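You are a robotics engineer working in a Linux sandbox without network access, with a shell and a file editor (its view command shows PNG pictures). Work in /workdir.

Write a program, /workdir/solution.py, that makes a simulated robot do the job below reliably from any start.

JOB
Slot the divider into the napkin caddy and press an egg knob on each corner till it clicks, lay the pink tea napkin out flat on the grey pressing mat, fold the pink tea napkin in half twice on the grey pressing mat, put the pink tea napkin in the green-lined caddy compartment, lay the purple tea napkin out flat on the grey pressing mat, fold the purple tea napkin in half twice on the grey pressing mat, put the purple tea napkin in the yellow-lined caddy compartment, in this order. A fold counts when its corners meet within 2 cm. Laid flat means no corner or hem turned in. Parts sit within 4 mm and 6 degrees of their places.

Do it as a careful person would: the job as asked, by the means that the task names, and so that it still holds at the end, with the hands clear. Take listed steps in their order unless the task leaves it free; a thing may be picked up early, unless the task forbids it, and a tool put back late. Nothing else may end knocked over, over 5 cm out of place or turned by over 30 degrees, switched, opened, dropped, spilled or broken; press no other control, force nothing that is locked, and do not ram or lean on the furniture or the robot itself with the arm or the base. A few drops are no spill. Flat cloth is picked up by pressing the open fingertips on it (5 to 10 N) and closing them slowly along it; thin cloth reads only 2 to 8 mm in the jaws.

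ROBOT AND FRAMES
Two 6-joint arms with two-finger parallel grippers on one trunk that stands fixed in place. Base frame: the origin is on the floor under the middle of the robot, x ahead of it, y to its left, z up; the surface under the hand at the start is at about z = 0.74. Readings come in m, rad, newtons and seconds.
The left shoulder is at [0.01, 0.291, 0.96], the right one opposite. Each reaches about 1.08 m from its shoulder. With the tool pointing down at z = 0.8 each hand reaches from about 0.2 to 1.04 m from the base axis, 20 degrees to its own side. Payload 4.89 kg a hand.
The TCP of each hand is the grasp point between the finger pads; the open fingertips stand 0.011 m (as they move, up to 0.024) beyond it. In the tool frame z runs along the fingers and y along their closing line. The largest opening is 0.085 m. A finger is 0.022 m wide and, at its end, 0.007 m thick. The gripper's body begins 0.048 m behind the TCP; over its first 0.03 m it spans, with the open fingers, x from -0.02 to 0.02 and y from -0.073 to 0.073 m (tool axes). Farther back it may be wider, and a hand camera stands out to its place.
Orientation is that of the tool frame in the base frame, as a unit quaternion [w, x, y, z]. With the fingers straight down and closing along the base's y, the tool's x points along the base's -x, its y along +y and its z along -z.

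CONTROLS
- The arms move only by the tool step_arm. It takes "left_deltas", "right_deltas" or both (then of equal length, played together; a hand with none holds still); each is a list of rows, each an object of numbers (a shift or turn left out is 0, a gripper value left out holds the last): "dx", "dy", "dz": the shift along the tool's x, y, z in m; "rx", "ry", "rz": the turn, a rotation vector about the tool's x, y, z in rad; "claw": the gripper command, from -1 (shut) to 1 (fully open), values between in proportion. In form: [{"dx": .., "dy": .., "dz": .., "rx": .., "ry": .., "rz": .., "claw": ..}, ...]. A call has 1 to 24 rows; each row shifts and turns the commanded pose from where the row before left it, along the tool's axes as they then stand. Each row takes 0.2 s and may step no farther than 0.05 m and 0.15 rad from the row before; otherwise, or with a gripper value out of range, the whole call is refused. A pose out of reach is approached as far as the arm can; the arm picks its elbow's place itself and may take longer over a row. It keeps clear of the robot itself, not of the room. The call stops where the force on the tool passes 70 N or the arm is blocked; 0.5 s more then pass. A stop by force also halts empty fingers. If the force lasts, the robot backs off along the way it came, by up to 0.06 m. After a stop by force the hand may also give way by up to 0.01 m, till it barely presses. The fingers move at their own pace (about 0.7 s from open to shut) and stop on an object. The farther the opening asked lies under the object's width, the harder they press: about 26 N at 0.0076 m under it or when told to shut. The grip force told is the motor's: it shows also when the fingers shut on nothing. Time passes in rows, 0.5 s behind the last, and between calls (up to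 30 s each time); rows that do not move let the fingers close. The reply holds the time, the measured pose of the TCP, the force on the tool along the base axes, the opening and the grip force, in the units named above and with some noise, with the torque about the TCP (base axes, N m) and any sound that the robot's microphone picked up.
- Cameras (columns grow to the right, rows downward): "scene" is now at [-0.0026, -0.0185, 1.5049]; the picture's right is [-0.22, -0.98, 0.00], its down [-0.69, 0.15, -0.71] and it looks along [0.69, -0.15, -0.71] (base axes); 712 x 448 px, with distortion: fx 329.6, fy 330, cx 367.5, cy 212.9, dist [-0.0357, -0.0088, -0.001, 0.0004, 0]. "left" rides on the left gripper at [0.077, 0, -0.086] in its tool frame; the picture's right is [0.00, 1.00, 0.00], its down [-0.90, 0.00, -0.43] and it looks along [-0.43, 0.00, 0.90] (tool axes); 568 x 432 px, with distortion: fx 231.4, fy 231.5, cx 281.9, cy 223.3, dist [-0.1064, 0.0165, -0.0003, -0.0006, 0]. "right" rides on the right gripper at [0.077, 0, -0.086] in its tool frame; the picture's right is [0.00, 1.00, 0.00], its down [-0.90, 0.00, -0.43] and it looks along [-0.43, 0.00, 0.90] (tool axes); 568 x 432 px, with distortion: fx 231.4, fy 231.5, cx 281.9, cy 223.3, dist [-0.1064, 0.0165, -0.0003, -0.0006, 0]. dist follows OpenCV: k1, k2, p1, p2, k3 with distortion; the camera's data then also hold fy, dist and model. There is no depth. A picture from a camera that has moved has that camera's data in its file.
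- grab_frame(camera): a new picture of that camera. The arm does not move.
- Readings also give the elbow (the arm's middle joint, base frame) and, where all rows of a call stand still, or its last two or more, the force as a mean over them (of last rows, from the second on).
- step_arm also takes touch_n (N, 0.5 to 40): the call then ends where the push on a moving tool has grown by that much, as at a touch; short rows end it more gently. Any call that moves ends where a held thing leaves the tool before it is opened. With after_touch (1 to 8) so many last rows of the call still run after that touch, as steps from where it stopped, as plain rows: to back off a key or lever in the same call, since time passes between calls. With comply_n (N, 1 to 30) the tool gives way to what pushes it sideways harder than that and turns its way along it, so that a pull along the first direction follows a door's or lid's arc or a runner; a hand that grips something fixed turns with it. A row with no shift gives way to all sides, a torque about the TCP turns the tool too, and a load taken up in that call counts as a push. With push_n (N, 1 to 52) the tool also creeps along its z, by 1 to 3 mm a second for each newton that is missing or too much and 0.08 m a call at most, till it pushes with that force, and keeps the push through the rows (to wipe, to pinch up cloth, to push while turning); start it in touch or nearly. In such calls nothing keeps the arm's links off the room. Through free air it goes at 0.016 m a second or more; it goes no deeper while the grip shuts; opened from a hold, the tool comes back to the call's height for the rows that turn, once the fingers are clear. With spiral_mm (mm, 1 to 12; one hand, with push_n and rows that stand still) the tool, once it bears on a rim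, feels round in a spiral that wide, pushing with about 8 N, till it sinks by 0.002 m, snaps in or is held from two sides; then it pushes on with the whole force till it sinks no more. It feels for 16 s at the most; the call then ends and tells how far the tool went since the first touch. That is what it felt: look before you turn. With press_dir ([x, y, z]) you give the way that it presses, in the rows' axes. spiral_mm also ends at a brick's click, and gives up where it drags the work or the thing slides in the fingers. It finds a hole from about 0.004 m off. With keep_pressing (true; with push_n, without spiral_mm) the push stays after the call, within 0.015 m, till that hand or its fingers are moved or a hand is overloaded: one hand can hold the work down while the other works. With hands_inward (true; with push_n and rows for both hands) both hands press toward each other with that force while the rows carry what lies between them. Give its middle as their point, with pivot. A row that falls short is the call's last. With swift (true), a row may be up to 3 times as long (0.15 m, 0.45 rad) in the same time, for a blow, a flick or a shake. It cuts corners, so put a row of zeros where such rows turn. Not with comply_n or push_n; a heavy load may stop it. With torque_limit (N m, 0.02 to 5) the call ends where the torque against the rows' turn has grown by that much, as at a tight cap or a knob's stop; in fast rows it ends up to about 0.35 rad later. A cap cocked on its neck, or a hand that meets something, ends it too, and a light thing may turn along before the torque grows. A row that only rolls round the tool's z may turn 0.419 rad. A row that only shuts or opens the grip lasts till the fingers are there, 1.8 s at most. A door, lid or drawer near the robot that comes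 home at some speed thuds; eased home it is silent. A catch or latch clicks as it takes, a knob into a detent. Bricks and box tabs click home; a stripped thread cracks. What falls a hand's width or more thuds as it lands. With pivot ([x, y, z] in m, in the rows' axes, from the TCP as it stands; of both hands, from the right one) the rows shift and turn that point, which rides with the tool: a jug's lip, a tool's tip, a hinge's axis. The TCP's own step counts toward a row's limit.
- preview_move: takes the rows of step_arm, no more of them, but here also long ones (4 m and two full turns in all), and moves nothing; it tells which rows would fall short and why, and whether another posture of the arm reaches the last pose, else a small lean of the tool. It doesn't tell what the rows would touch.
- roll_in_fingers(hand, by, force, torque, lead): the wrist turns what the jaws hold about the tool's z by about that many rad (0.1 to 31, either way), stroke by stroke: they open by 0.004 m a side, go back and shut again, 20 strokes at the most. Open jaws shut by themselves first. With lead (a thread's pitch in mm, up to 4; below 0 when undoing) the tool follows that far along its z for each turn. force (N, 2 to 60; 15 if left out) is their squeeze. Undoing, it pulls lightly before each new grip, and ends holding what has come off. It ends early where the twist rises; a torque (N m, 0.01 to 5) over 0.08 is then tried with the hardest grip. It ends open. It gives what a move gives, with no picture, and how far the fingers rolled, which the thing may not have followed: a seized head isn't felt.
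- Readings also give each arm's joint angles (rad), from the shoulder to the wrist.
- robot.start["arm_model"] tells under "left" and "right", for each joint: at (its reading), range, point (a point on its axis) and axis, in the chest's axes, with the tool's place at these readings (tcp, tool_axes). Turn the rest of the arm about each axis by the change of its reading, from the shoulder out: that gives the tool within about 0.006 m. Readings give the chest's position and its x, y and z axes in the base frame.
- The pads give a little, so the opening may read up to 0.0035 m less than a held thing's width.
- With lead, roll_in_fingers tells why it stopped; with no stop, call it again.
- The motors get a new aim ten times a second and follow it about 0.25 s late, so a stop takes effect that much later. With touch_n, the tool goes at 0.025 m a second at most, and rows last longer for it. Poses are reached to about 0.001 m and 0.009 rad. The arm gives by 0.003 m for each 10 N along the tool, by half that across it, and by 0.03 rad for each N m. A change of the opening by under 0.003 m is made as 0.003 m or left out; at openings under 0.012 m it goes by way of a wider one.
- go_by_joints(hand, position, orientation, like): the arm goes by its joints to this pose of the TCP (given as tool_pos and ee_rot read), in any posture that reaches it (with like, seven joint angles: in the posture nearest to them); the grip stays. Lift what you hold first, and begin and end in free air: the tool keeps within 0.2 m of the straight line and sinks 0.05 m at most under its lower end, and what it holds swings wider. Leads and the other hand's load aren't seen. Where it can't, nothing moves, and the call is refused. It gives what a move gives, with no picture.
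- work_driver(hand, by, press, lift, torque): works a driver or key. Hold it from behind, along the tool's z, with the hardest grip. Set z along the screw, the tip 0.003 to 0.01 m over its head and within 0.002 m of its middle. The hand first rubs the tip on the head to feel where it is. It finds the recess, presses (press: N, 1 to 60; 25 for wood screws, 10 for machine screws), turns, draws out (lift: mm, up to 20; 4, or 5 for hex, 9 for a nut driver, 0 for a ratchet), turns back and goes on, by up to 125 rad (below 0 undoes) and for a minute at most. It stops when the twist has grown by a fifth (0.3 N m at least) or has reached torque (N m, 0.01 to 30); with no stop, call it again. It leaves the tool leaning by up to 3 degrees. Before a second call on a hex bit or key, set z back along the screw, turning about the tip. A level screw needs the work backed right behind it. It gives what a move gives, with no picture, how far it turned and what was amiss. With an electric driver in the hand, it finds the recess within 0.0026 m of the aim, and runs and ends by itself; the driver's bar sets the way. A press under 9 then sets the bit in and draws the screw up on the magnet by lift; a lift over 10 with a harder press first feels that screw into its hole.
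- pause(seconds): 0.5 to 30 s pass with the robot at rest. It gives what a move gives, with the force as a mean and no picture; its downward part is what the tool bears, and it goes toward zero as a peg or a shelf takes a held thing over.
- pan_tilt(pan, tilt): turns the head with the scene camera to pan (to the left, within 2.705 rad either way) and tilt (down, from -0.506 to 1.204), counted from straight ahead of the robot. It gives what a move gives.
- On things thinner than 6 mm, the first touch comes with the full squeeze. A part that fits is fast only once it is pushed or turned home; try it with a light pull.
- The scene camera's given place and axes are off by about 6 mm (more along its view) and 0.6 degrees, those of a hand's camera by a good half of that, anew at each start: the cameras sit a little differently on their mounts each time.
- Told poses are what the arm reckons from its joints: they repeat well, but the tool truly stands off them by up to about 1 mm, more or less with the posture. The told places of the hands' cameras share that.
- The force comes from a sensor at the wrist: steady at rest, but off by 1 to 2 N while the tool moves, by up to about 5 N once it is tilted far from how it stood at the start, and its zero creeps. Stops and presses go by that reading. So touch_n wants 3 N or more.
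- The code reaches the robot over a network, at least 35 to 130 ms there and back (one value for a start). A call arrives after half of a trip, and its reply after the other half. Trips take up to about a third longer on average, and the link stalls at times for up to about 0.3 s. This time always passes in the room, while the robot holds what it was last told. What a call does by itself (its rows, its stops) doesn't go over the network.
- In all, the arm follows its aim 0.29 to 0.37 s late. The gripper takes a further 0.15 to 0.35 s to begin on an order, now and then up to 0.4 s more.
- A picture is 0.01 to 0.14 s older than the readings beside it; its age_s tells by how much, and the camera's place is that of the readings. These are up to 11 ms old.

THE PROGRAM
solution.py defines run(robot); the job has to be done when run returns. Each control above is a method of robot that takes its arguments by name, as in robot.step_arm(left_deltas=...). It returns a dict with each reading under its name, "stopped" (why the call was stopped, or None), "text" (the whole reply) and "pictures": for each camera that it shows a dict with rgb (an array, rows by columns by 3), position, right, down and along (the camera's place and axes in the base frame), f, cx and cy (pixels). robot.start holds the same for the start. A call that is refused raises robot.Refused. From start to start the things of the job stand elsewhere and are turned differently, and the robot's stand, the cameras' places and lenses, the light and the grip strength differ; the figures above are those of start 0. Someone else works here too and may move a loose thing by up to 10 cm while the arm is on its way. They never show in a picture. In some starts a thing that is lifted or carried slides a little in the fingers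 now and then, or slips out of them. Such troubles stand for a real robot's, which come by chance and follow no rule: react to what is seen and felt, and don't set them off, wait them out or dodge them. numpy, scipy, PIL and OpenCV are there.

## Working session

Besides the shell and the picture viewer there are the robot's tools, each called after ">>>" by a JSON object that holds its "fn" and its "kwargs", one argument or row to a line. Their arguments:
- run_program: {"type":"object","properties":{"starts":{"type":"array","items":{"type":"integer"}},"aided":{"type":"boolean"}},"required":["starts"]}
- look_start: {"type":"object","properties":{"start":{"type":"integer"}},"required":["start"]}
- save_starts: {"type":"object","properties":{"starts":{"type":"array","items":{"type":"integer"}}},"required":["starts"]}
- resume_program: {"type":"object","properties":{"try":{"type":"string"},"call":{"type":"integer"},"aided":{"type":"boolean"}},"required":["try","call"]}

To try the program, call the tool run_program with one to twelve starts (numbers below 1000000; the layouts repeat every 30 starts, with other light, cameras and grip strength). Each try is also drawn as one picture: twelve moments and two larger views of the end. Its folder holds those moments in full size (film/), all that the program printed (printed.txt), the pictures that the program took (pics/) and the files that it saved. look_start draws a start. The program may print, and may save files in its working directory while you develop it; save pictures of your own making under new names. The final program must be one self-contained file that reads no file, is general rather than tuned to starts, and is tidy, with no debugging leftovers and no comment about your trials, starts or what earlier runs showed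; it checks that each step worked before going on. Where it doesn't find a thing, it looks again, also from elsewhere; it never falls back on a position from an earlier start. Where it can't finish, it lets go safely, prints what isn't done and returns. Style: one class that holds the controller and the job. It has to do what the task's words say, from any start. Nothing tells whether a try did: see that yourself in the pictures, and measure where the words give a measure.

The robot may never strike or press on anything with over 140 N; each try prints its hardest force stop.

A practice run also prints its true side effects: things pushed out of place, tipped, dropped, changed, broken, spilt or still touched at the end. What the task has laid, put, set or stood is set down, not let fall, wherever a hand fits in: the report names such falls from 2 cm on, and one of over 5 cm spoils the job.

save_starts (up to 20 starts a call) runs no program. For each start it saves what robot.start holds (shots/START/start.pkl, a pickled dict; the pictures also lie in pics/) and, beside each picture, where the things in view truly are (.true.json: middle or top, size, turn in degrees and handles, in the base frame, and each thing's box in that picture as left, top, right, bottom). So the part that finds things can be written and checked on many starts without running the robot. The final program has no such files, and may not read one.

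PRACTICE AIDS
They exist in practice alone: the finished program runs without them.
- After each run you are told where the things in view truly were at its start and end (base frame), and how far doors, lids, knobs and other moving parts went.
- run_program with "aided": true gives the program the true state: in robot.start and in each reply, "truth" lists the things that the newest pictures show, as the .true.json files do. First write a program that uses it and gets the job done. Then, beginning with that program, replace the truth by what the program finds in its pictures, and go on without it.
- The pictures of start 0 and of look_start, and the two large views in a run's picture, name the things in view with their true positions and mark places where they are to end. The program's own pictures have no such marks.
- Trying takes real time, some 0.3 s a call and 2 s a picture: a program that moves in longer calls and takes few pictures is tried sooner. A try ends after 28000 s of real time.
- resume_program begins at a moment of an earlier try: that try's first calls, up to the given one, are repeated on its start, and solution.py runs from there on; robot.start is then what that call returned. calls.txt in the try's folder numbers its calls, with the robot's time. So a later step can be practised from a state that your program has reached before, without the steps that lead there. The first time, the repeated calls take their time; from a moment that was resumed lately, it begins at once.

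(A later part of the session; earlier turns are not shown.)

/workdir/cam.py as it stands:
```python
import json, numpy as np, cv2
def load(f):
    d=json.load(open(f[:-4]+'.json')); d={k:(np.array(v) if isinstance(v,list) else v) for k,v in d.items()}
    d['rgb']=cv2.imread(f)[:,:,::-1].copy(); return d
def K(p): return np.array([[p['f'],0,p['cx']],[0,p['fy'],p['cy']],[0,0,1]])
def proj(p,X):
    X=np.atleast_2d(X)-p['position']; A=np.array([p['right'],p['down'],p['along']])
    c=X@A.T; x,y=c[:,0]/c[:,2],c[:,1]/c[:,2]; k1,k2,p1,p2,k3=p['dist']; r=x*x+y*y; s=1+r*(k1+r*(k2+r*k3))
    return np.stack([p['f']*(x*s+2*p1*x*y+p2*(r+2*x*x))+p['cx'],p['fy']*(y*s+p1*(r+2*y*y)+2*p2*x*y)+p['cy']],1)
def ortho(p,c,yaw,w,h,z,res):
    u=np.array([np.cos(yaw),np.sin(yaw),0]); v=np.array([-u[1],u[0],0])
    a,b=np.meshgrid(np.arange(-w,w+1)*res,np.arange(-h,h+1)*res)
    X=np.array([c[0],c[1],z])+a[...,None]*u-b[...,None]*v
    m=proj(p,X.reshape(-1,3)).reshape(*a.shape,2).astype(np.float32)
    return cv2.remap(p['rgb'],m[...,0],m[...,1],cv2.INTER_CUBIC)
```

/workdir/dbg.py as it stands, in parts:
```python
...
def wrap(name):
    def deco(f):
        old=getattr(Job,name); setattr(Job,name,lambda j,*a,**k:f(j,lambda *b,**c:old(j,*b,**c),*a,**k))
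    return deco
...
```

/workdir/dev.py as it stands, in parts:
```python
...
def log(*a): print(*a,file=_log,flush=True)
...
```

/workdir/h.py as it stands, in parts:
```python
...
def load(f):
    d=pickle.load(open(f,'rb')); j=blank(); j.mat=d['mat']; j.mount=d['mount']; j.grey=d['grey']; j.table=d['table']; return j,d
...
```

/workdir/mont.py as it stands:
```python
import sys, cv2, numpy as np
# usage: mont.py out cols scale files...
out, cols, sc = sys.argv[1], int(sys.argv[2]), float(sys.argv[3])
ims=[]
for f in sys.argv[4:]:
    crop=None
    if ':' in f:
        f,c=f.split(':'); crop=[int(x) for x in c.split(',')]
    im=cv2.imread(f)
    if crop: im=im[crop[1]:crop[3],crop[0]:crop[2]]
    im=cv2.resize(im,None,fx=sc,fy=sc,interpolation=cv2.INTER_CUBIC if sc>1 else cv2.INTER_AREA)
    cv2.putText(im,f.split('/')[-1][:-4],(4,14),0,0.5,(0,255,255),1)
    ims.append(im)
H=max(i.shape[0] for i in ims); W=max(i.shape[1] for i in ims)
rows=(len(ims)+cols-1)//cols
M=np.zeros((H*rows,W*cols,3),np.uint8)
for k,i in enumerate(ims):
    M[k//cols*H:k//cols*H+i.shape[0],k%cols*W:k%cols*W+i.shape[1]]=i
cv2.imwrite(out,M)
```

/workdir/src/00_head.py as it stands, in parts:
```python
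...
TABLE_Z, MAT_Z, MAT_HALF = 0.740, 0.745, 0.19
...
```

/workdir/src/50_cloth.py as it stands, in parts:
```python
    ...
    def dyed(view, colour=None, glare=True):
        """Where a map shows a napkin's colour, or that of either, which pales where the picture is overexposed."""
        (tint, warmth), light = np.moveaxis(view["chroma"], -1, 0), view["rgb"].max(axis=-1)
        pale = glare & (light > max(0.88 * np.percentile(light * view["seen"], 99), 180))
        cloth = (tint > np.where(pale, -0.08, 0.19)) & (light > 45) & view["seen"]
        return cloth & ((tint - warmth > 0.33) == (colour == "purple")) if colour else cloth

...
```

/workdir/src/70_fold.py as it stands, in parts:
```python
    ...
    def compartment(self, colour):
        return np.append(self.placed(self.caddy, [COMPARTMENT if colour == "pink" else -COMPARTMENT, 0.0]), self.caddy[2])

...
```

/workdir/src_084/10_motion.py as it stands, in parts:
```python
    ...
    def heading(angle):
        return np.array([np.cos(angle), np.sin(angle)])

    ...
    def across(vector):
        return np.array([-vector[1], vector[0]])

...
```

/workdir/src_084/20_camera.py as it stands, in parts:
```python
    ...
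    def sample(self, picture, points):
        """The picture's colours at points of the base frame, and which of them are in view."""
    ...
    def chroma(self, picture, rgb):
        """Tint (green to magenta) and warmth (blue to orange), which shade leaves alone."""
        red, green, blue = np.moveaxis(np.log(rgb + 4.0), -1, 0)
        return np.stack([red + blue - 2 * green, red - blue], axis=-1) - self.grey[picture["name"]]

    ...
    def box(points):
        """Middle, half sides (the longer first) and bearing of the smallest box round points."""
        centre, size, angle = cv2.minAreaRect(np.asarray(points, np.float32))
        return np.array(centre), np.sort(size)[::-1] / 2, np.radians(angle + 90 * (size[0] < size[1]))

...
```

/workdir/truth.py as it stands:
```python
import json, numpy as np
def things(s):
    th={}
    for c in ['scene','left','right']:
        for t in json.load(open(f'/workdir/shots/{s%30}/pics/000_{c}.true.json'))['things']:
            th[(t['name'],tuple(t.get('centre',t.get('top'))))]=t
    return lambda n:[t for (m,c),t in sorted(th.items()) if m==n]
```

View /workdir/tmp/m.png

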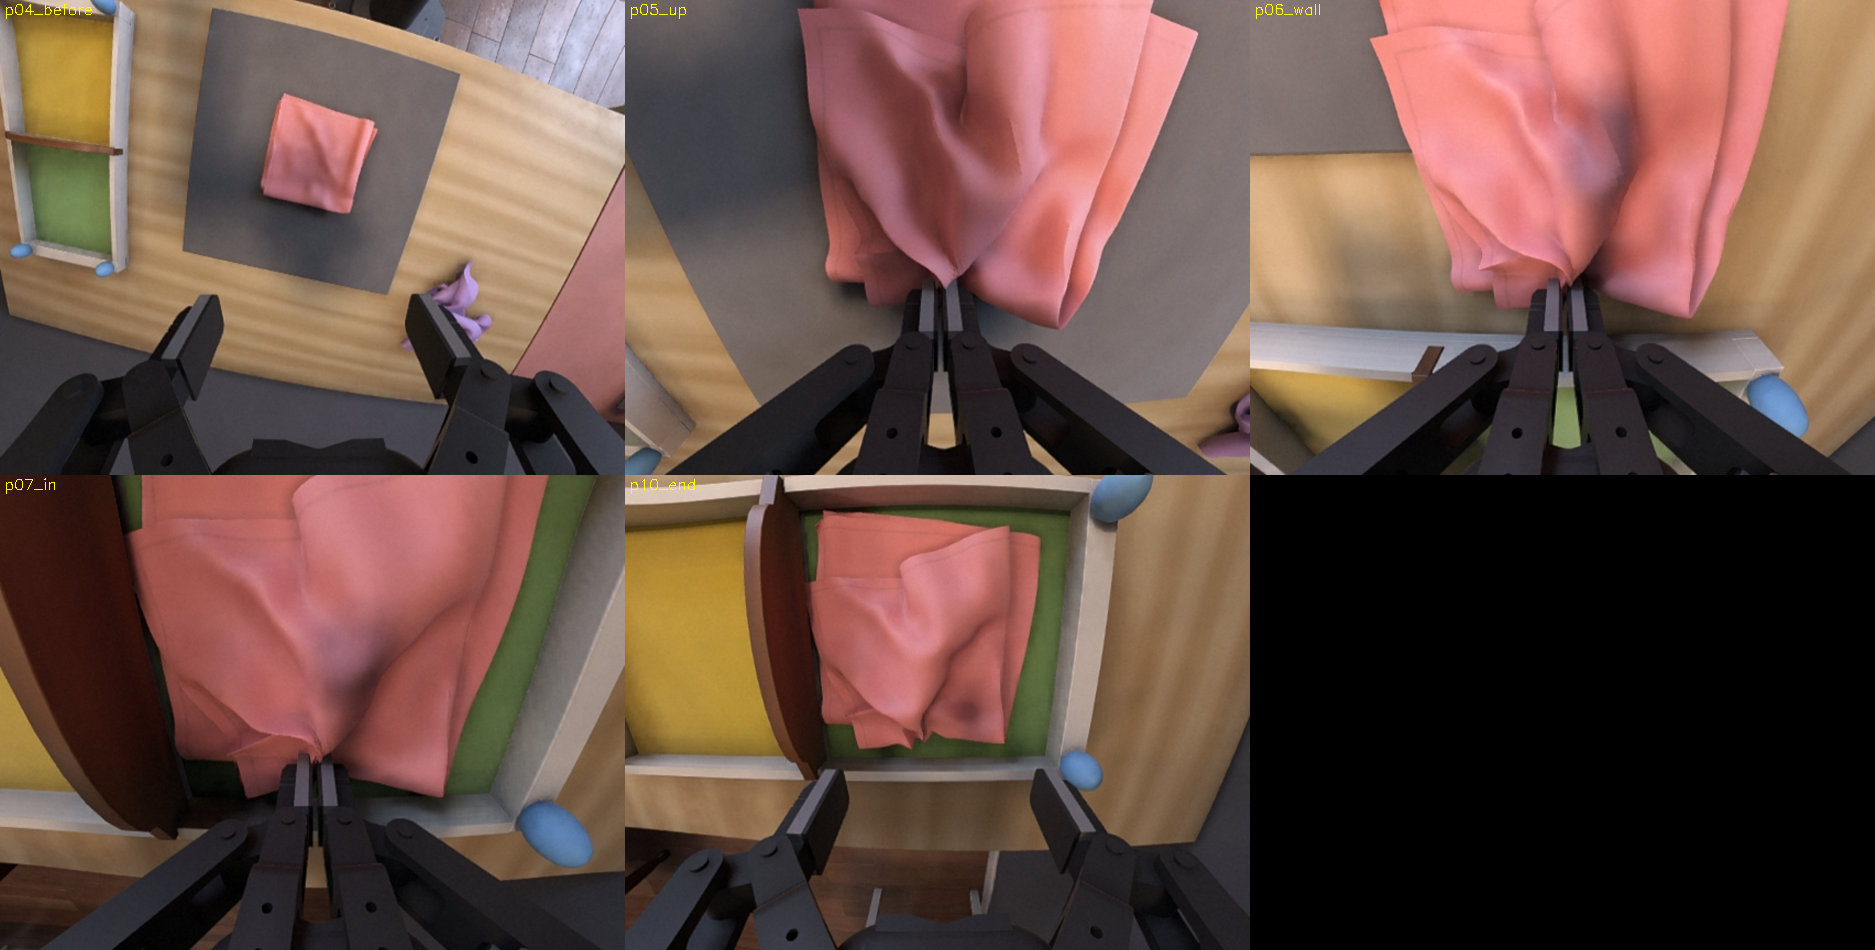

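```bash
cd /workdir; ls runs/059_start101/*.png runs/074_start101/*.png runs/064_start101/*.png | tr '\n' ' '; python3 mont.py tmp/m.png 3 3 $(for f in runs/059_start101/p0[2-9]*.png runs/059_start101/p10*; do echo $f:190,120,400,230; done)
```

```text
runs/059_start101/d01.png runs/059_start101/film.png runs/059_start101/p02_before.png runs/059_start101/p03_down.png runs/059_start101/p04_w37.png runs/059_start101/p05_w24.png runs/059_start101/p06_w12.png runs/059_start101/p07_w0.png runs/059_start101/p08_up.png runs/059_start101/p09_tow.png runs/059_start101/p10_free.png runs/064_start101/d01.png runs/064_start101/d08.png runs/064_start101/film.png runs/064_start101/p02_up.png runs/064_start101/p03_turn.png runs/064_start101/p04_in.png runs/064_start101/p05_back.png runs/064_start101/p06_back2.png runs/064_start101/p07_free.png runs/074_start101/d01.png runs/074_start101/d04.png runs/074_start101/film.png runs/074_start101/p02_turn.png runs/074_start101/p03_free.png 
```

View /workdir/tmp/m.png

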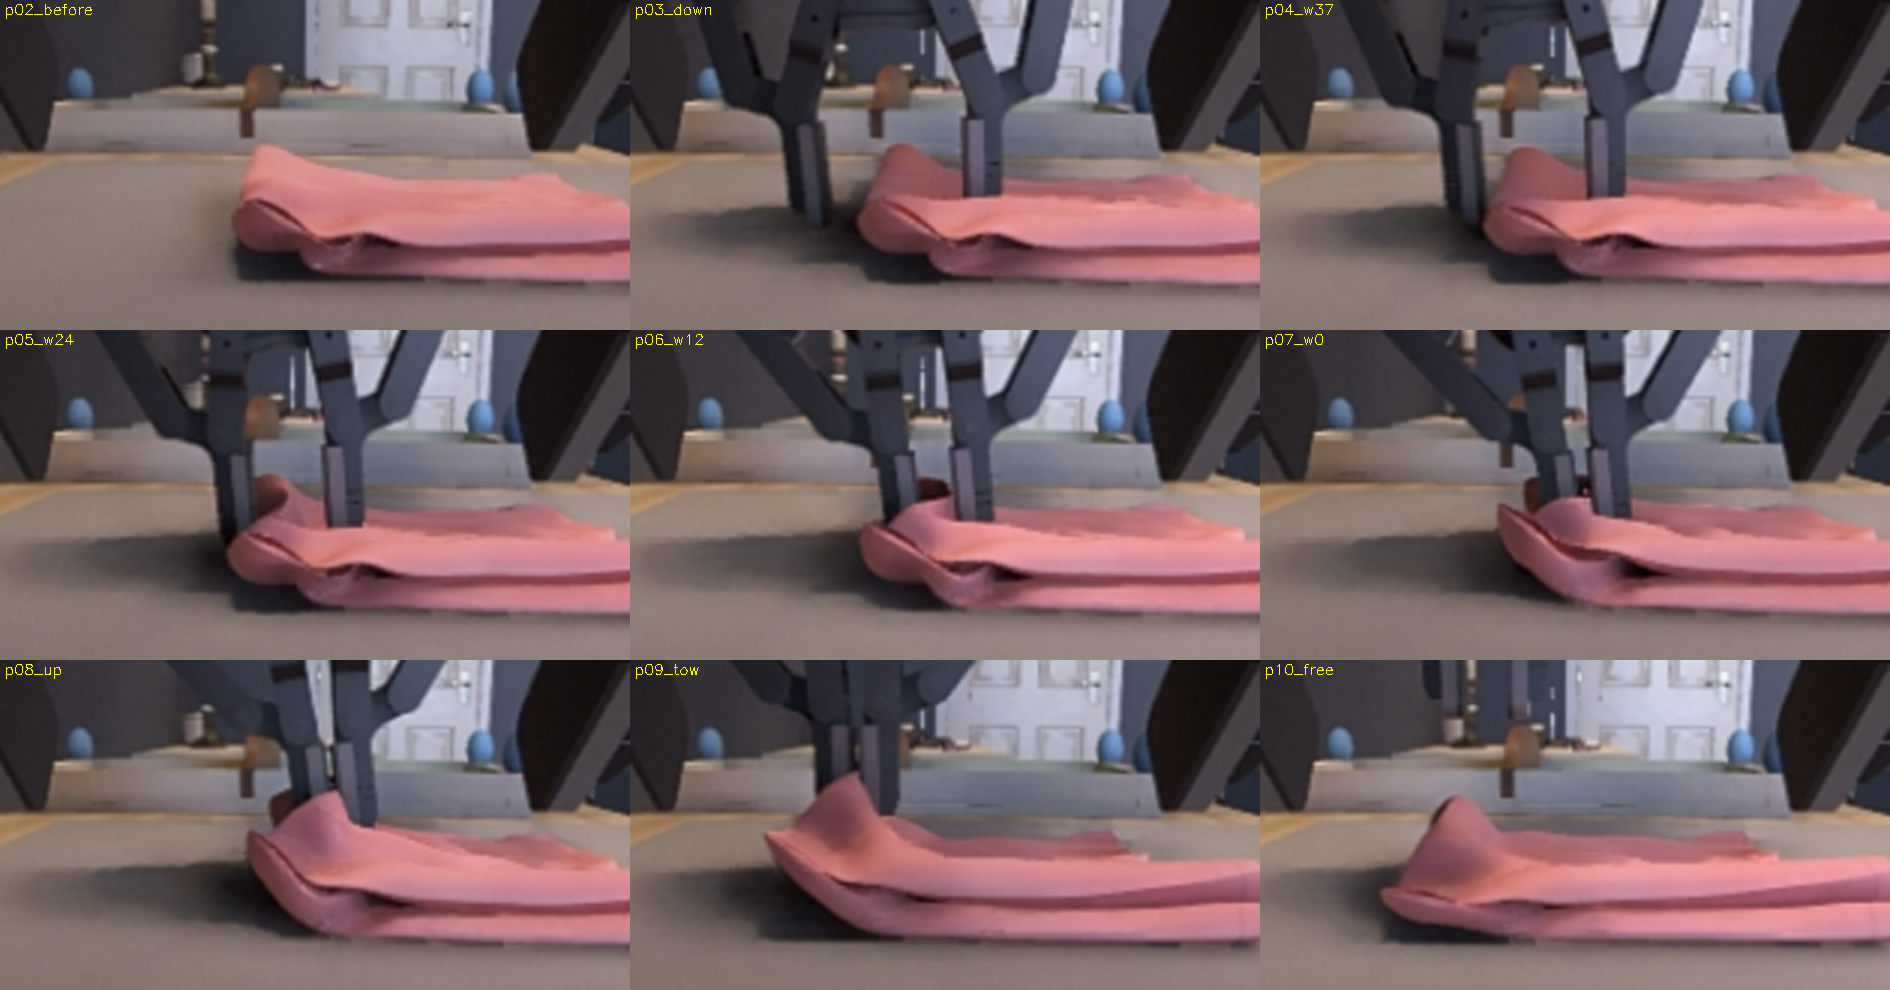

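```bash
cd /workdir; cat > t66.py <<'E'
import glob,re,pickle,numpy as np,ast
for d in sorted(glob.glob('runs/053_*')+glob.glob('runs/047_*')):
    L=[l for l in open(d+'/log.txt') if not l.startswith('  .')]
    for i,l in enumerate(L):
        if l.startswith('NUDGE 1'):
            b=[x for x in L[:i] if x.startswith('PEEK')]; a=[x for x in L[i:] if x.startswith(('PEEK','SEE'))]
            if not b or not a or 'FOUR' not in b[-1]: continue
            def C(x):
                n=int(x.split()[1]); p=pickle.load(open('%s/%s%02d.pkl'%(d,'c' if x[0]=='P' else 'd',n),'rb')); return np.array(p['nap']['own_corners']) if p['nap'] else None
            try: A,B=C(a[0]),C(b[-1])
            except Exception as e: continue
            if A is None or B is None: continue
            s=np.array(ast.literal_eval(l[8:].strip()))[0]*1e-3; e=s/np.linalg.norm(s); o=[0,1,2,3] if B[0,2]<B[3,2] else [3,2,1,0]
            F=lambda X:1000*np.linalg.norm(X[:,None]-X,axis=2).max()
            r=lambda x:' '.join('%3d'%round(1000*v) for v in x)
            print(d[5:],b[-1].split()[2],'shift %2d'%(1000*np.linalg.norm(s)),'pos',r((B-B.mean(0))[o,:2]@e),'| moved',r((A-B)[o,:2]@e),'| z',r(B[o,2]-.745),'->',r(A[o,2]-.745),'F %d -> %d'%(F(B),F(A)))
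E
python3 t66.py; grep -n "NUDGE =" src_053/00_head.py; grep -n -A22 "def tidy\|def close_corner\|def mend" src_053/70_fold.py | head -50
```

```text
053_start61 fold2 shift 10 pos   5   9  -7  -8 | moved   1   0   0   6 | z   7   1   1  17 ->   5   1   1  17 F 23 -> 19
053_start61 stow shift 17 pos  10  10 -11 -10 | moved  15  16  17  17 | z  10   4   3  18 ->   8   3   4  19 F 24 -> 25
053_start61 stow shift 19 pos   8  10  -9  -9 | moved   1   0  13   1 | z   8   3   4  19 ->   6   3   4  34 F 25 -> 36
053_start61 stow shift 18 pos   6   6   0 -12 | moved   2   1   1   2 | z   6   3   4  34 ->   4   3   4  45 F 36 -> 45
053_start61 fold2 shift 21 pos  -3  -3  12  -5 | moved  -1  10  15  18 | z   2   3   1   6 ->   1   1   1   5 F 36 -> 43
053_start61 fold2 shift 11 pos -17  -6  20   3 | moved   0   1   7  10 | z   1   1   1   5 ->   1   1   1   4 F 43 -> 49
053_start61 fold2 shift  8 pos -22 -11  24   9 | moved   0   4   5   6 | z   1   1   1   4 ->   1   1   1   5 F 49 -> 54
053_start62 fold2 shift 24 pos   8  -6  -4   3 | moved  11   1   0  18 | z   1   4   1   2 ->   5   3   1   1 F 46 -> 57
053_start63 fold2 shift 14 pos  -2  -8   6   4 | moved   0  13  10   1 | z   0  13   5   1 ->   0  14   5   1 F 30 -> 33
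053_start63 fold2 shift  6 pos  -5  -2  10  -2 | moved   0   5   1   1 | z   0   4   2   1 ->   0   6   2   1 F 17 -> 18
053_start64 fold2 shift 12 pos   6   5   2 -13 | moved   0   5   7  12 | z   1  11  16   8 ->   1   8  13   7 F 23 -> 15
053_start64 stow shift 42 pos   7  11   8 -26 | moved  27  15  19  23 | z   4  10  19  10 ->   4  22  24  38 F 49 -> 55
053_start64 stow shift 26 pos  16   5   5 -26 | moved   0   8   9  11 | z   4  22  24  38 ->   3  28  30  45 F 55 -> 52
053_start64 stow shift 58 pos   5   3   6 -15 | moved  -3   1  13  23 | z   3  28  30  45 ->   3  28  30  51 F 52 -> 54
053_start65 fold2 shift 22 pos  -5  21  -3 -13 | moved   0   9  18  25 | z   1   1   2  18 ->   1   1   1  15 F 42 -> 37
053_start65 stow shift 10 pos   3  10  -4  -9 | moved  10  10   9   9 | z   4   4   4  19 ->   4   4   4  20 F 29 -> 30
053_start65 stow shift 10 pos   3  11  -4 -10 | moved   8   9  10  11 | z   4   4   4  20 ->   4   4   4  19 F 30 -> 28
053_start65 stow shift  9 pos   2  10  -4  -9 | moved   9   1   8   7 | z   4   4   4  19 ->   4   4   4  21 F 28 -> 31
053_start65 stow shift 15 pos  -2   8  12 -18 | moved  14  14   7  15 | z   4   4  13  15 ->   4   4  14  12 F 40 -> 36
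053_start65 stow shift 20 pos  -1  10   7 -16 | moved   8  -1   4  17 | z   4   4  14  12 ->   4   4  33  19 F 36 -> 42
053_start68 stow shift 35 pos   7   4  -1 -10 | moved   5   8  12  22 | z  10   6   4  11 ->   6   4   4  36 F 17 -> 35
053_start68 stow shift  7 pos  -2   2   3  -3 | moved   2   2   2   2 | z   6   4   4  36 ->   5   4   4  39 F 35 -> 37
053_start68 stow shift  6 pos  -2   2   3  -3 | moved   2   1   1   3 | z   5   4   4  39 ->   5   4   4  39 F 37 -> 37
053_start68 stow shift 37 pos   5  -3  -2   0 | moved  18  23   9  22 | z   8   6   4  11 ->   7   7   3  15 F 35 -> 35
053_start68 stow shift 28 pos   4   2 -11   5 | moved   1   5   5   3 | z   7   7   3  15 ->   5   4   3  13 F 35 -> 29
053_start68 stow shift 16 pos   0   2  -4   2 | moved   1   0   0   0 | z   5   4   3  13 ->   8   4   4  15 F 29 -> 30
053_start73 fold2 shift 13 pos   1 -13  12  -1 | moved   0   5  11  10 | z   1   2   1  18 ->   1   1   1  17 F 35 -> 40
053_start73 fold2 shift  8 pos -12 -14  23   3 | moved   0   0   5   6 | z   1   1   1  17 ->   1   1   1  17 F 40 -> 45
053_start73 fold2 shift  7 pos -16 -16  26   6 | moved   0   1   2   6 | z   1   1   1  17 ->   1   1   1  17 F 45 -> 46
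053_start78 stow shift 44 pos   5   0 -14  10 | moved  15  21  24  11 | z   8   4  15  24 ->  12   6  36  18 F 25 -> 33
053_start78 stow shift 21 pos   0   4  -9   4 | moved   1   0   6   0 | z  12   6  36  18 ->  12   6  49  17 F 33 -> 44
053_start78 stow shift 16 pos  -3   4  -6   4 | moved  16  15  17  16 | z  12   6  49  17 ->  10   4  48  16 F 44 -> 44
053_start78 stow shift 14 pos   2   3   2  -7 | moved  14  14   9  14 | z  17  16   4  20 ->  18  16   4  20 F 24 -> 22
053_start78 stow shift 13 pos   5   5  -4  -5 | moved  13  13  10  13 | z  18  16   4  20 ->  18  16   4  21 F 22 -> 23
053_start78 stow shift 15 pos   3   4  -1  -5 | moved  11   8   0  10 | z  18  16   4  21 ->  21  16   3  26 F 23 -> 29
053_start80 stow shift 40 pos  10  -2 -18   9 | moved   8  21  32   9 | z   7   4  14  14 ->  20   5  24  32 F 31 -> 27
053_start80 stow shift 11 pos   1   1  -3   1 | moved   0   0   4   2 | z  20   5  24  32 ->  19   5  32  35 F 27 -> 31
053_start80 stow shift  7 pos   0   0  -2   2 | moved   0   0   5   3 | z  19   5  32  35 ->  16   5  39  39 F 31 -> 36
053_start80 stow shift 11 pos   6 -11   4   1 | moved  10   9   9   9 | z   5  12   4   6 ->   5  12   4   6 F 19 -> 19
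053_start80 stow shift 11 pos   7 -11   3   1 | moved  11  11  11  10 | z   5  12   4   6 ->   5  12   4   6 F 19 -> 19
053_start80 stow shift 12 pos   7 -11   3   0 | moved   3   8   6  10 | z   5  12   4   6 ->   6  19   4   6 F 19 -> 19
053_start88 stow shift 13 pos -19  12  15  -8 | moved  14   2   0  13 | z   4   9   4   5 ->   4  28   4   9 F 34 -> 30
053_start90 stow shift 10 pos   7   2   3 -12 | moved  10  11  11  11 | z   4   4   9  22 ->   4   4   8  21 F 26 -> 25
053_start90 stow shift 10 pos   6   3   4 -12 | moved   7   9   9  10 | z   4   4   8  21 ->   3   4   7  21 F 25 -> 23
053_start90 stow shift 14 pos   4   3   4 -11 | moved   0   1   0   7 | z   3   4   7  21 ->   3   5   8  28 F 23 -> 26
053_start90 fold2 shift 10 pos   6  -1  -8   2 | moved   6   7   0   1 | z   1   7   1   5 ->   1   6   1   4 F 25 -> 29
053_start90 stow shift  9 pos   5 -11   2   4 | moved   8   8   9   8 | z   4  10   6  12 ->   4   9   6  11 F 27 -> 27
053_start90 stow shift  9 pos   5 -11   2   4 | moved   7  10   7   5 | z   4   9   6  11 ->   4   8   4  10 F 27 -> 24
053_start90 stow shift  9 pos   5  -8   2   2 | moved  -2   5   0  -1 | z   4   8   4  10 ->   4  18   4  12 F 24 -> 25
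54:NUDGE = Stroke(0.0, 0.0, None, 0.0, 4.0)
82:    def close_corner(self, colour, outline, toward):
83-        """Slide the quartered napkin's top sheet onto the others at its open corner, which lies toward a direction;
84-        True if they meet."""
85-        corners = self.quadrangle(outline)
86-        index = int(np.argmax(corners @ toward))
87-        corner = corners[index]
88-        ways = np.array([self.unit(corners[index - step] - corner) for step in (1, 3)])
89-        hand, apart = "left" if corner[1] > 0.0 else "right", np.inf
90-        for attempt in range(4):
91-            place = corner + 0.035 * ways.sum(axis=0)
92-            picture, = self.peek({hand: place}, 0.175, self.outward(hand, place) + 0.3 * (attempt % 2))
93-            gaps = np.array([self.ledge(picture, colour, corner, along, inward)[0] for inward, along in (ways, ways[::-1])])
94-            if np.isnan(gaps).any():
95-                continue
96-            apart, shift = np.linalg.norm(gaps), np.minimum(0.003 - gaps, 0.0) @ ways
97-            if np.linalg.norm(shift) < 0.006 or attempt == 3:
98-                break
99-            self.nudge(self.lone_grip(corner + (gaps + 0.024) @ ways, None, NUDGE), [shift])
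100-        return apart < 0.018
101-
102-    # -------------------------------------------------------------- stowing
103-
104-    def compartment(self, colour):
```

```bash
cd /workdir
cat > t67.py <<'E'
from h import *
T=[]
for f in sorted(glob.glob('runs/085_*/t*.pkl')):
    j,d=load(f); p,tip,way=d['pic'],d['tip'],d['way']
    aside,heights=np.meshgrid(np.arange(-.01,.01,.0005),np.arange(0,.03,.0005))
    rgb,seen=j.sample(p,np.dstack([tip+aside[...,None]*j.across(way),MAT_Z+heights])); ch=j.chroma(p,rgb); v=dict(rgb=rgb,chroma=ch,seen=seen)
    H=lambda c:round(1000*heights[c.sum(1)>2].max(initial=0.))
    ref=np.median(ch[-8:].reshape(-1,2),0); lref=np.median(rgb[-8:].sum(-1)); light=rgb.sum(-1)
    C=np.array(d['nap']['own_corners'])
    print(f[14:],'true',round(1000*(C[:,2].max()-MAT_Z)),'strict',H(j.dyed(v,glare=False)),'glare',H(j.dyed(v)),'rel',H(ch[...,0]-ref[0]>.15),'rel|bright',H((ch[...,0]-ref[0]>.17)|(light>1.25*lref)),'mat',np.median(rgb[-8:].reshape(-1,3),0).round(),ref.round(2),'cloth',np.median(rgb[:6].reshape(-1,3),0).round(),np.median(ch[:6].reshape(-1,2),0).round(2))
E
python3 t67.py
cat > t68.py <<'E'
from h import *
for f in sorted(glob.glob('runs/085_*/d*.pkl')):
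    j,d=load(f)
    if d['stage']=='stow' and d['nap'] and d['nap']['centre'][1]<j.mat[1]-.22:
        c=d['caddy']; inward=j.heading(j.wrap(c[2],np.pi)-np.pi/2); j.caddy=c; o=d['outline']-j.compartment(d['colour'])[:2]
        u,v=o@inward,o@j.across(inward); C=(np.array(d['nap']['own_corners'])[:,:2]-j.compartment(d['colour'])[:2])
        print(f[14:],'u',(1000*np.array([u.min(),u.max()])).round(),'v',(1000*np.array([v.min(),v.max()])).round(),'corners u',(1000*C@inward).round(),'v',(1000*C@j.across(inward)).round(),'rot %.2f'%j.wrap(j.box(o)[2]-c[2],np.pi/2))
E
python3 t68.py
```

```text
116/t15.pkl true 15 strict 18 glare 18 rel 19 rel|bright 19 mat [178. 164. 159.] [-0.   -0.02] cloth [243. 171. 165.] [0.26 0.25]
116/t35.pkl true 12 strict 13 glare 13 rel 13 rel|bright 13 mat [176. 162. 157.] [-0.   -0.02] cloth [182. 151. 177.] [ 0.28 -0.1 ]
117/t19.pkl true 9 strict 11 glare 11 rel 12 rel|bright 12 mat [140. 128. 124.] [-0.01  0.03] cloth [131. 118. 114.] [0.08 0.13]
117/t43.pkl true 17 strict 22 glare 22 rel 22 rel|bright 22 mat [135. 125. 121.] [-0.01  0.02] cloth [171. 138. 189.] [ 0.46 -0.17]
118/t14.pkl true 8 strict 10 glare 10 rel 12 rel|bright 11 mat [144. 142. 147.] [-0.01  0.03] cloth [220. 147. 157.] [0.37 0.38]
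118/t33.pkl true 17 strict 20 glare 20 rel 20 rel|bright 20 mat [172. 163. 169.] [-0.01 -0.04] cloth [203. 162. 215.] [ 0.35 -0.11]
119/t22.pkl true 16 strict 0 glare 30 rel 0 rel|bright 0 mat [247. 217. 197.] [-0.02  0.03] cloth [236. 204. 188.] [0.   0.03]
119/t37.pkl true 14 strict 4 glare 30 rel 4 rel|bright 4 mat [244. 214. 197.] [-0.01  0.02] cloth [254. 226. 252.] [ 0.16 -0.19]
120/t15.pkl true 7 strict 7 glare 8 rel 8 rel|bright 7 mat [149. 139. 135.] [-0.   -0.02] cloth [204. 132. 124.] [0.31 0.35]
120/t40.pkl true 16 strict 16 glare 16 rel 16 rel|bright 16 mat [156. 146. 142.] [-0.   -0.03] cloth [174. 136. 171.] [ 0.42 -0.11]
121/t18.pkl true 9 strict 12 glare 12 rel 12 rel|bright 12 mat [164. 151. 149.] [-0.02  0.03] cloth [159. 144. 142.] [0.05 0.09]
121/t35.pkl true 16 strict 7 glare 7 rel 7 rel|bright 7 mat [171. 158. 156.] [-0.02  0.02] cloth [213. 169. 224.] [ 0.42 -0.11]
122/t19.pkl true 7 strict 12 glare 12 rel 14 rel|bright 13 mat [140. 121. 111.] [-0.02  0.06] cloth [217. 122. 117.] [0.39 0.37]
122/t37.pkl true 10 strict 14 glare 14 rel 15 rel|bright 14 mat [142. 123. 113.] [-0.02  0.05] cloth [130. 112. 103.] [0.02 0.05]
123/t17.pkl true 18 strict 19 glare 19 rel 20 rel|bright 20 mat [171. 156. 153.] [-0.03  0.02] cloth [254. 168. 169.] [0.32 0.3 ]
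123/t34.pkl true 7 strict 9 glare 9 rel 10 rel|bright 9 mat [170. 155. 150.] [-0.02  0.03] cloth [208. 160. 209.] [ 0.43 -0.09]
124/t19.pkl true 5 strict 6 glare 6 rel 7 rel|bright 7 mat [148. 123. 108.] [-0.01  0.01] cloth [239. 136. 118.] [0.35 0.4 ]
124/t40.pkl true 10 strict 12 glare 12 rel 12 rel|bright 12 mat [155. 129. 113.] [-0.02  0.01] cloth [157. 123. 141.] [ 0.4  -0.19]
125/t15.pkl true 16 strict 20 glare 20 rel 20 rel|bright 20 mat [182. 160. 148.] [-0.01  0.02] cloth [238. 165. 154.] [0.19 0.2 ]
126/t14.pkl true 9 strict 7 glare 8 rel 7 rel|bright 7 mat [196. 171. 165.] [ 0.   -0.01] cloth [188. 162. 155.] [0.01 0.01]
127/t15.pkl true 10 strict 12 glare 12 rel 13 rel|bright 13 mat [159. 145. 138.] [ 0.   -0.05] cloth [169. 134. 128.] [0.2  0.18]
127/t33.pkl true 5 strict 12 glare 12 rel 12 rel|bright 12 mat [134. 121. 115.] [-0.   -0.04] cloth [209. 131. 125.] [0.35 0.27]
116/d17.pkl u [-88.  82.] v [-95.  67.] corners u [-76. -63. -46. -76.] v [-89. -86. -89. -84.] rot 0.10
116/d37.pkl u [-74.  83.] v [-94.  70.] corners u [-53. -51. -55. -51.] v [-92. -84. -80. -89.] rot 0.14
117/d21.pkl u [-77.  82.] v [-85.  73.] corners u [-51. -61. -65. -66.] v [-83. -80. -77. -73.] rot 0.07
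117/d45.pkl u [-78.  79.] v [-87.  66.] corners u [-70. -46. -59. -55.] v [-84. -81. -86. -85.] rot 0.07
118/d16.pkl u [-71.  84.] v [-85.  72.] corners u [-47. -59. -56. -51.] v [-75. -77. -85. -76.] rot 0.08
118/d35.pkl u [-64.  90.] v [-70.  90.] corners u [-54. -52. -47. -32.] v [77. 78. 77. 77.] rot -0.08
119/d24.pkl u [-92.  83.] v [-96.  77.] corners u [-63. -52. -50. -50.] v [-90. -90. -84. -86.] rot 0.19
119/d39.pkl u [-91.  74.] v [-94.  70.] corners u [-66. -67. -53. -69.] v [-91. -82. -88. -85.] rot 0.14
120/d17.pkl u [-68.  96.] v [-73.  86.] corners u [-57. -55. -43. -55.] v [81. 75. 82. 84.] rot -0.09
121/d20.pkl u [-73.  81.] v [-84.  74.] corners u [-67. -58. -58. -59.] v [-80. -77. -75. -80.] rot 0.05
121/d37.pkl u [-86.  81.] v [-94.  72.] corners u [-54. -27. -75. -75.] v [-88. -85. -76. -65.] rot 0.01
122/d21.pkl u [-96.  70.] v [-96.  73.] corners u [-66. -42. -67. -75.] v [-91. -76. -90. -82.] rot 0.14
122/d39.pkl u [-74.  81.] v [-75.  77.] corners u [-77. -55. -58. -56.] v [-67. -68. -70. -75.] rot -0.04
123/d19.pkl u [-84.  78.] v [-89.  75.] corners u [-64. -62. -67. -45.] v [-82. -78. -80. -86.] rot 0.10
123/d36.pkl u [-87.  81.] v [-99.  67.] corners u [-65. -28. -46. -61.] v [-89. -90. -91. -89.] rot 0.16
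124/d21.pkl u [-82.  81.] v [-94.  70.] corners u [-66. -70. -64. -45.] v [-89. -75. -81. -88.] rot 0.11
124/d42.pkl u [-68.  81.] v [-82.  68.] corners u [-68. -58. -54. -56.] v [-78. -76. -75. -79.] rot 0.01
125/d17.pkl u [-89.  83.] v [-94.  75.] corners u [-59. -61. -65. -55.] v [-90. -90. -81. -74.] rot 0.19
127/d17.pkl u [-94.  70.] v [-105.   71.] corners u [-43. -72. -81. -66.] v [-91. -90. -87. -81.] rot 0.08
127/d35.pkl u [-85.  77.] v [-104.   71.] corners u [-39. -34. -60. -44.] v [-90. -85. -85. -88.] rot 0.15
```

```bash
cd /workdir; grep -n -A22 "BITE stow" runs/085_start120/log.txt | cut -c1-170 | head -40; grep ^CAL runs/085_start120/log.txt | grep -o "'caddy': [^]]*]"; python3 - <<'E'
import pickle,glob
for f in sorted(glob.glob('/workdir/runs/085_start120/d*.pkl')): d=pickle.load(open(f,'rb')); print(f[-7:],d['stage'],d['caddy'].round(3),d['mat'].round(3))
E
sed -n 1,60p dev.py
```

```text
286:BITE stow True 1 plough 46 [(2.9, 35)]
287-  . t=595.5/1063 n24 r 0.8847 -0.5341 0.7815 f-0.2+0.2+0.0 o2.9 g35 m+0.00-0.01  
288-  . t=596.5/1067 n1 r 0.8846 -0.5345 0.7816 f-0.3+0.5+0.3 o2.9 g35 m-0.04-0.02  
289-  . t=600.7/1096 n17 r 0.9515 -0.7112 0.7891 f-0.1-0.6+0.4 o2.9 g35 m+0.10+0.00  
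290-  . t=602.0/1103 n1 r 0.9515 -0.7112 0.7892 f-0.3-0.4+0.7 o14.9 g0 m+0.06-0.04  
291-  . t=603.2/1108 n2 r 0.9475 -0.7090 0.8287 f+0.0-0.4+0.5 o14.9 g0 m+0.04+0.01  
292-STEP stow True t=603/1108 {}
293-  . t=605.9/1112 n10 r 0.8791 -0.6677 1.0901 f-0.1+0.0+0.7 o85.2 g0 m+0.01-0.01  
294-SEE 17 pink stow 0.25 0.26 box [154, 152] top 0.775 FOUR 14 [[-2, 5, 0], [-6, 1, -3], [5, -8, 0], [2, 4, 1]]
295-  . t=608.8/1115 n9 r 0.9713 -0.6534 0.8380 f-0.4-0.4+0.5 o85.2 g0 m+0.06-0.03  
296-PEEK 18 stow FOUR 14 [[-2, 5, 0], [-6, 1, -3], [5, -8, 0], [2, 4, 1]]
297-GAPS [999, 0] [0.9601, -0.5957, 0.2795, -0.9602, -0.9613, -0.2754]
298-  . t=610.9/1118 n6 r 0.9769 -0.6188 0.8365 f-0.6-0.2+0.8 o85.2 g0 m+0.02-0.06  
299-PEEK 19 stow FOUR 14 [[-2, 5, 0], [-6, 1, -3], [5, -8, 0], [2, 4, 1]]
300-GAPS [11, 0] [0.9601, -0.5957, 0.2795, -0.9602, -0.9613, -0.2754]
301-STEP corners_meet stow True
302-  . t=615.0/1123 n16 r 0.4588 -0.5584 1.0797 f-0.3-0.3+0.6 o85.2 g0 m+0.07-0.02  
303-  . t=620.6/1129 n17 l 0.8612 0.0449 1.0984 f+0.4+1.6-0.6 o85.2 g0 m-0.23+0.04  
304-SEE 20 purple flat 0.28 0.31 box [253, 152] top 0.792 Z [4, -3, -4, -4]
305-  . t=625.1/1135 n17 l 0.4595 0.5602 1.0801 f+0.3+0.0-0.4 o85.2 g0 m+0.02+0.03  
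306-  . t=629.9/1140 n17 l 0.8283 0.0939 0.8363 f+0.3+0.7-0.5 o40.3 g0 m-0.09+0.05  
307-  . t=631.4/1143 n4 l 0.8288 0.0940 0.7682 f-0.1+0.2+0.2 o40.3 g0 m-0.03-0.03  
308-  . t=632.8/1148 n3 l 0.8291 0.0932 0.7642 f-2.1-0.8+13.1 o41.3 g3 m-0.41+0.14 {'push_n': 10.0} 
--
526:BITE stow True 1 plough 46 [(1.7, 35)]
527-  . t=1120.5/2299 n24 r 0.6760 -0.5647 0.7809 f-0.6+0.2+0.8 o1.7 g35 m-0.03-0.05  
528-  . t=1122.0/2304 n4 r 0.7075 -0.6043 0.7804 f+0.0+0.1+0.9 o1.7 g35 m-0.04+0.02  
529-  . t=1126.2/2320 n17 r 0.7771 -0.7819 0.7890 f-0.3-0.9+0.9 o1.7 g34 m+0.11-0.02  
530-  . t=1127.4/2324 n1 r 0.7771 -0.7819 0.7889 f-0.2-0.8+1.0 o14.9 g0 m+0.10+0.01  
531-  . t=1128.5/2327 n2 r 0.7772 -0.7821 0.8291 f+0.0-0.8+0.6 o14.9 g0 m+0.10+0.02  
532-STEP stow True t=1128/2327 {}
533-  . t=1131.9/2329 n13 r 0.4609 -0.5591 1.0811 f+0.3+0.3+0.4 o14.9 g0 m-0.05+0.05  
534-FINAL [0.909, -0.685, 0.752] 0.26 0.775 FOUR 14 [[-2, 5, 0], [-6, 1, -3], [5, -8, 0], [2, 4, 1]]
535-FINAL [0.732, -0.733, 0.752] 0.26 0.773 FOUR 26 [[3, 0, -9], [-2, 9, 0], [-2, 9, 3], [-1, -17, 4]]
536-END 1131.9 2330.0660469532013
'caddy': [0.8119636855922241, -0.7119671112904367, 0.3720037976835913]
d01.pkl flat [ 0.812 -0.712  0.372] [ 0.703 -0.307  0.002]
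d02.pkl flat [ 0.812 -0.712  0.372] [ 0.703 -0.307  0.002]
d03.pkl flat [ 0.812 -0.712  0.372] [ 0.703 -0.307  0.002]
d04.pkl flat [ 0.812 -0.712  0.372] [ 0.703 -0.307  0.002]
d05.pkl flat [ 0.812 -0.712  0.372] [ 0.703 -0.307  0.002]
d06.pkl fold1 [ 0.812 -0.712  0.372] [ 0.703 -0.307  0.002]
d11.pkl square [ 0.812 -0.712  0.372] [ 0.703 -0.307  0.002]
d13.pkl fold2 [ 0.812 -0.712  0.372] [ 0.703 -0.307  0.002]
d16.pkl fold2 [ 0.812 -0.714  0.372] [ 0.703 -0.307  0.002]
d17.pkl stow [ 0.812 -0.714  0.372] [ 0.703 -0.307  0.002]
d20.pkl flat [ 0.812 -0.714  0.372] [ 0.703 -0.307  0.002]
d21.pkl flat [ 0.812 -0.714  0.372] [ 0.703 -0.307  0.002]
d22.pkl flat [ 0.812 -0.714  0.372] [ 0.703 -0.307  0.002]
d23.pkl flat [ 0.812 -0.714  0.372] [ 0.703 -0.307  0.002]
d24.pkl flat [ 0.812 -0.714  0.372] [ 0.703 -0.307  0.002]
d25.pkl flat [ 0.812 -0.714  0.372] [ 0.703 -0.307  0.002]
d26.pkl flat [ 0.812 -0.714  0.372] [ 0.703 -0.307  0.002]
d27.pkl flat [ 0.812 -0.714  0.372] [ 0.703 -0.307  0.002]
d28.pkl flat [ 0.812 -0.714  0.372] [ 0.703 -0.307  0.002]
d29.pkl flat [ 0.812 -0.714  0.372] [ 0.703 -0.307  0.002]
d30.pkl fold1 [ 0.812 -0.714  0.372] [ 0.703 -0.307  0.002]
d35.pkl square [ 0.812 -0.714  0.372] [ 0.703 -0.307  0.002]
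d39.pkl fold2 [ 0.812 -0.714  0.372] [ 0.703 -0.307  0.002]
d41.pkl fold2 [ 0.813 -0.713  0.373] [ 0.703 -0.307  0.002]

import time
np.set_printoptions(precision=4, suppress=True, linewidth=170)
_log=open('log.txt','w')
def log(*a): print(*a,file=_log,flush=True)
class Spy:
    def __init__(s, robot):
        s.r=robot; s.start=robot.start; s.Refused=robot.Refused; s.truth=robot.start.get('truth'); s.t0=time.time(); s.quiet=False
        if 'left_tool_pos' not in s.start: s.start=robot.pause(seconds=0.5)
    def __getattr__(s, n):
        f=getattr(s.r,n)
        def g(**k):
            L=f(**k)
            if n=='grab_frame': s.truth=L.get('truth')
            if n=='step_arm' and not s.quiet:
                used=[h for h in HANDS if h+'_deltas' in k]
                extra=[l.replace('the force on the tool changed by as much as was asked','TOUCH').split('; the commanded')[0][:120] for l in L['text'].split('\n') if not l.startswith(('left_','right_','chest','head','clock','left joints allow','right joints allow'))]
                log('  . t=%.1f/%.0f n%d'%(L['clock'],time.time()-s.t0,len(k[used[0]+'_deltas'])),*['%s %.4f %.4f %.4f f%+.1f%+.1f%+.1f o%.1f g%.0f m%+.2f%+.2f'%(h[0],*L[h+'_tool_pos'],*L[h+'_ft_force'],1000*L[h+'_opening'],L[h+'_gripper_force'],*L[h+'_moment'][:2]) for h in used],{a:b for a,b in k.items() if 'deltas' not in a} or '',extra or '')
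            return L
        return g
    def things(s,n): return [t for t in (s.truth or []) if t['name']==n]
    def nap(s,ref=None):
        L=s.things('tea napkin')
        if ref is not None and L: L=[min(L,key=lambda t:np.linalg.norm(np.array(t['centre'][:2])-ref[:2]))]
        for n in L: log('   TRUE nap',n['centre'],n['own_corners'],n['lies_open'],n['top_z'])
        return L[0] if L else None
```

```bash
cd /workdir; python3 - <<'E'
import pickle,glob
for f in sorted(glob.glob('/workdir/runs/085_start120/d4*.pkl')): d=pickle.load(open(f,'rb')); print(f[-7:],d['stage'],d['caddy'].round(3))
E
sed -n 515,526p runs/085_start120/log.txt | cut -c1-200; ls runs/085_start120/pics/*.png | sort -t/ -k4 -n | tail -3; ls runs/085_start120/film; grep -n "caddy" runs/085_start120/calls.txt | tail -3
```

```text
d41.pkl fold2 [ 0.813 -0.713  0.373]
CURL 40 16 [1, 8, 13, 16]
STEP corners_meet fold2 True
  . t=1095.6/2238 n13 r 0.7907 -0.6536 0.9482 f+0.0-0.1+0.8 o85.2 g0 m-0.01+0.03  
  . t=1100.3/2241 n18 r 0.6943 -0.3091 1.0695 f+0.0-0.6+0.5 o85.2 g0 m+0.09+0.00  
SEE 41 purple fold2 0.26 0.25 box [158, 155] top 0.766 FOUR 17 [[7, 1, -9], [-1, 2, -2], [-5, 3, 3], [0, -5, 6]]
  . t=1105.0/2245 n15 r 0.6995 -0.2703 0.8372 f+0.0-0.5+1.3 o46.3 g0 m+0.05+0.01  
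  . t=1106.6/2247 n4 r 0.6991 -0.2701 0.7693 f+0.2-0.3+0.9 o46.3 g0 m+0.02+0.04  
  . t=1107.9/2251 n3 r 0.6995 -0.2702 0.7670 f-1.4-0.4+11.5 o46.8 g2 m+0.06+0.23 {'push_n': 10.0} 
PRESS True [46, 0] {'r': [0.71, -0.27, 1.562, 0.0]}
  . t=1112.9/2270 n21 r 0.6796 -0.2703 0.7708 f+5.2-1.6+10.7 o4.3 g8 m+0.14-0.04  
  . t=1114.9/2278 n3 r 0.6764 -0.2704 0.7844 f+0.2-0.4+0.3 o1.7 g35 m+0.03+0.02  
BITE stow True 1 plough 46 [(1.7, 35)]
runs/085_start120/pics/525_right.png
runs/085_start120/pics/527_right.png
runs/085_start120/pics/540_scene.png
00_0s.png
01_47s.png
02_76s.png
03_125s.png
04_208s.png
05_287s.png
06_427s.png
07_567s.png
08_687s.png
09_847s.png
10_993s.png
11_1132s.png
```

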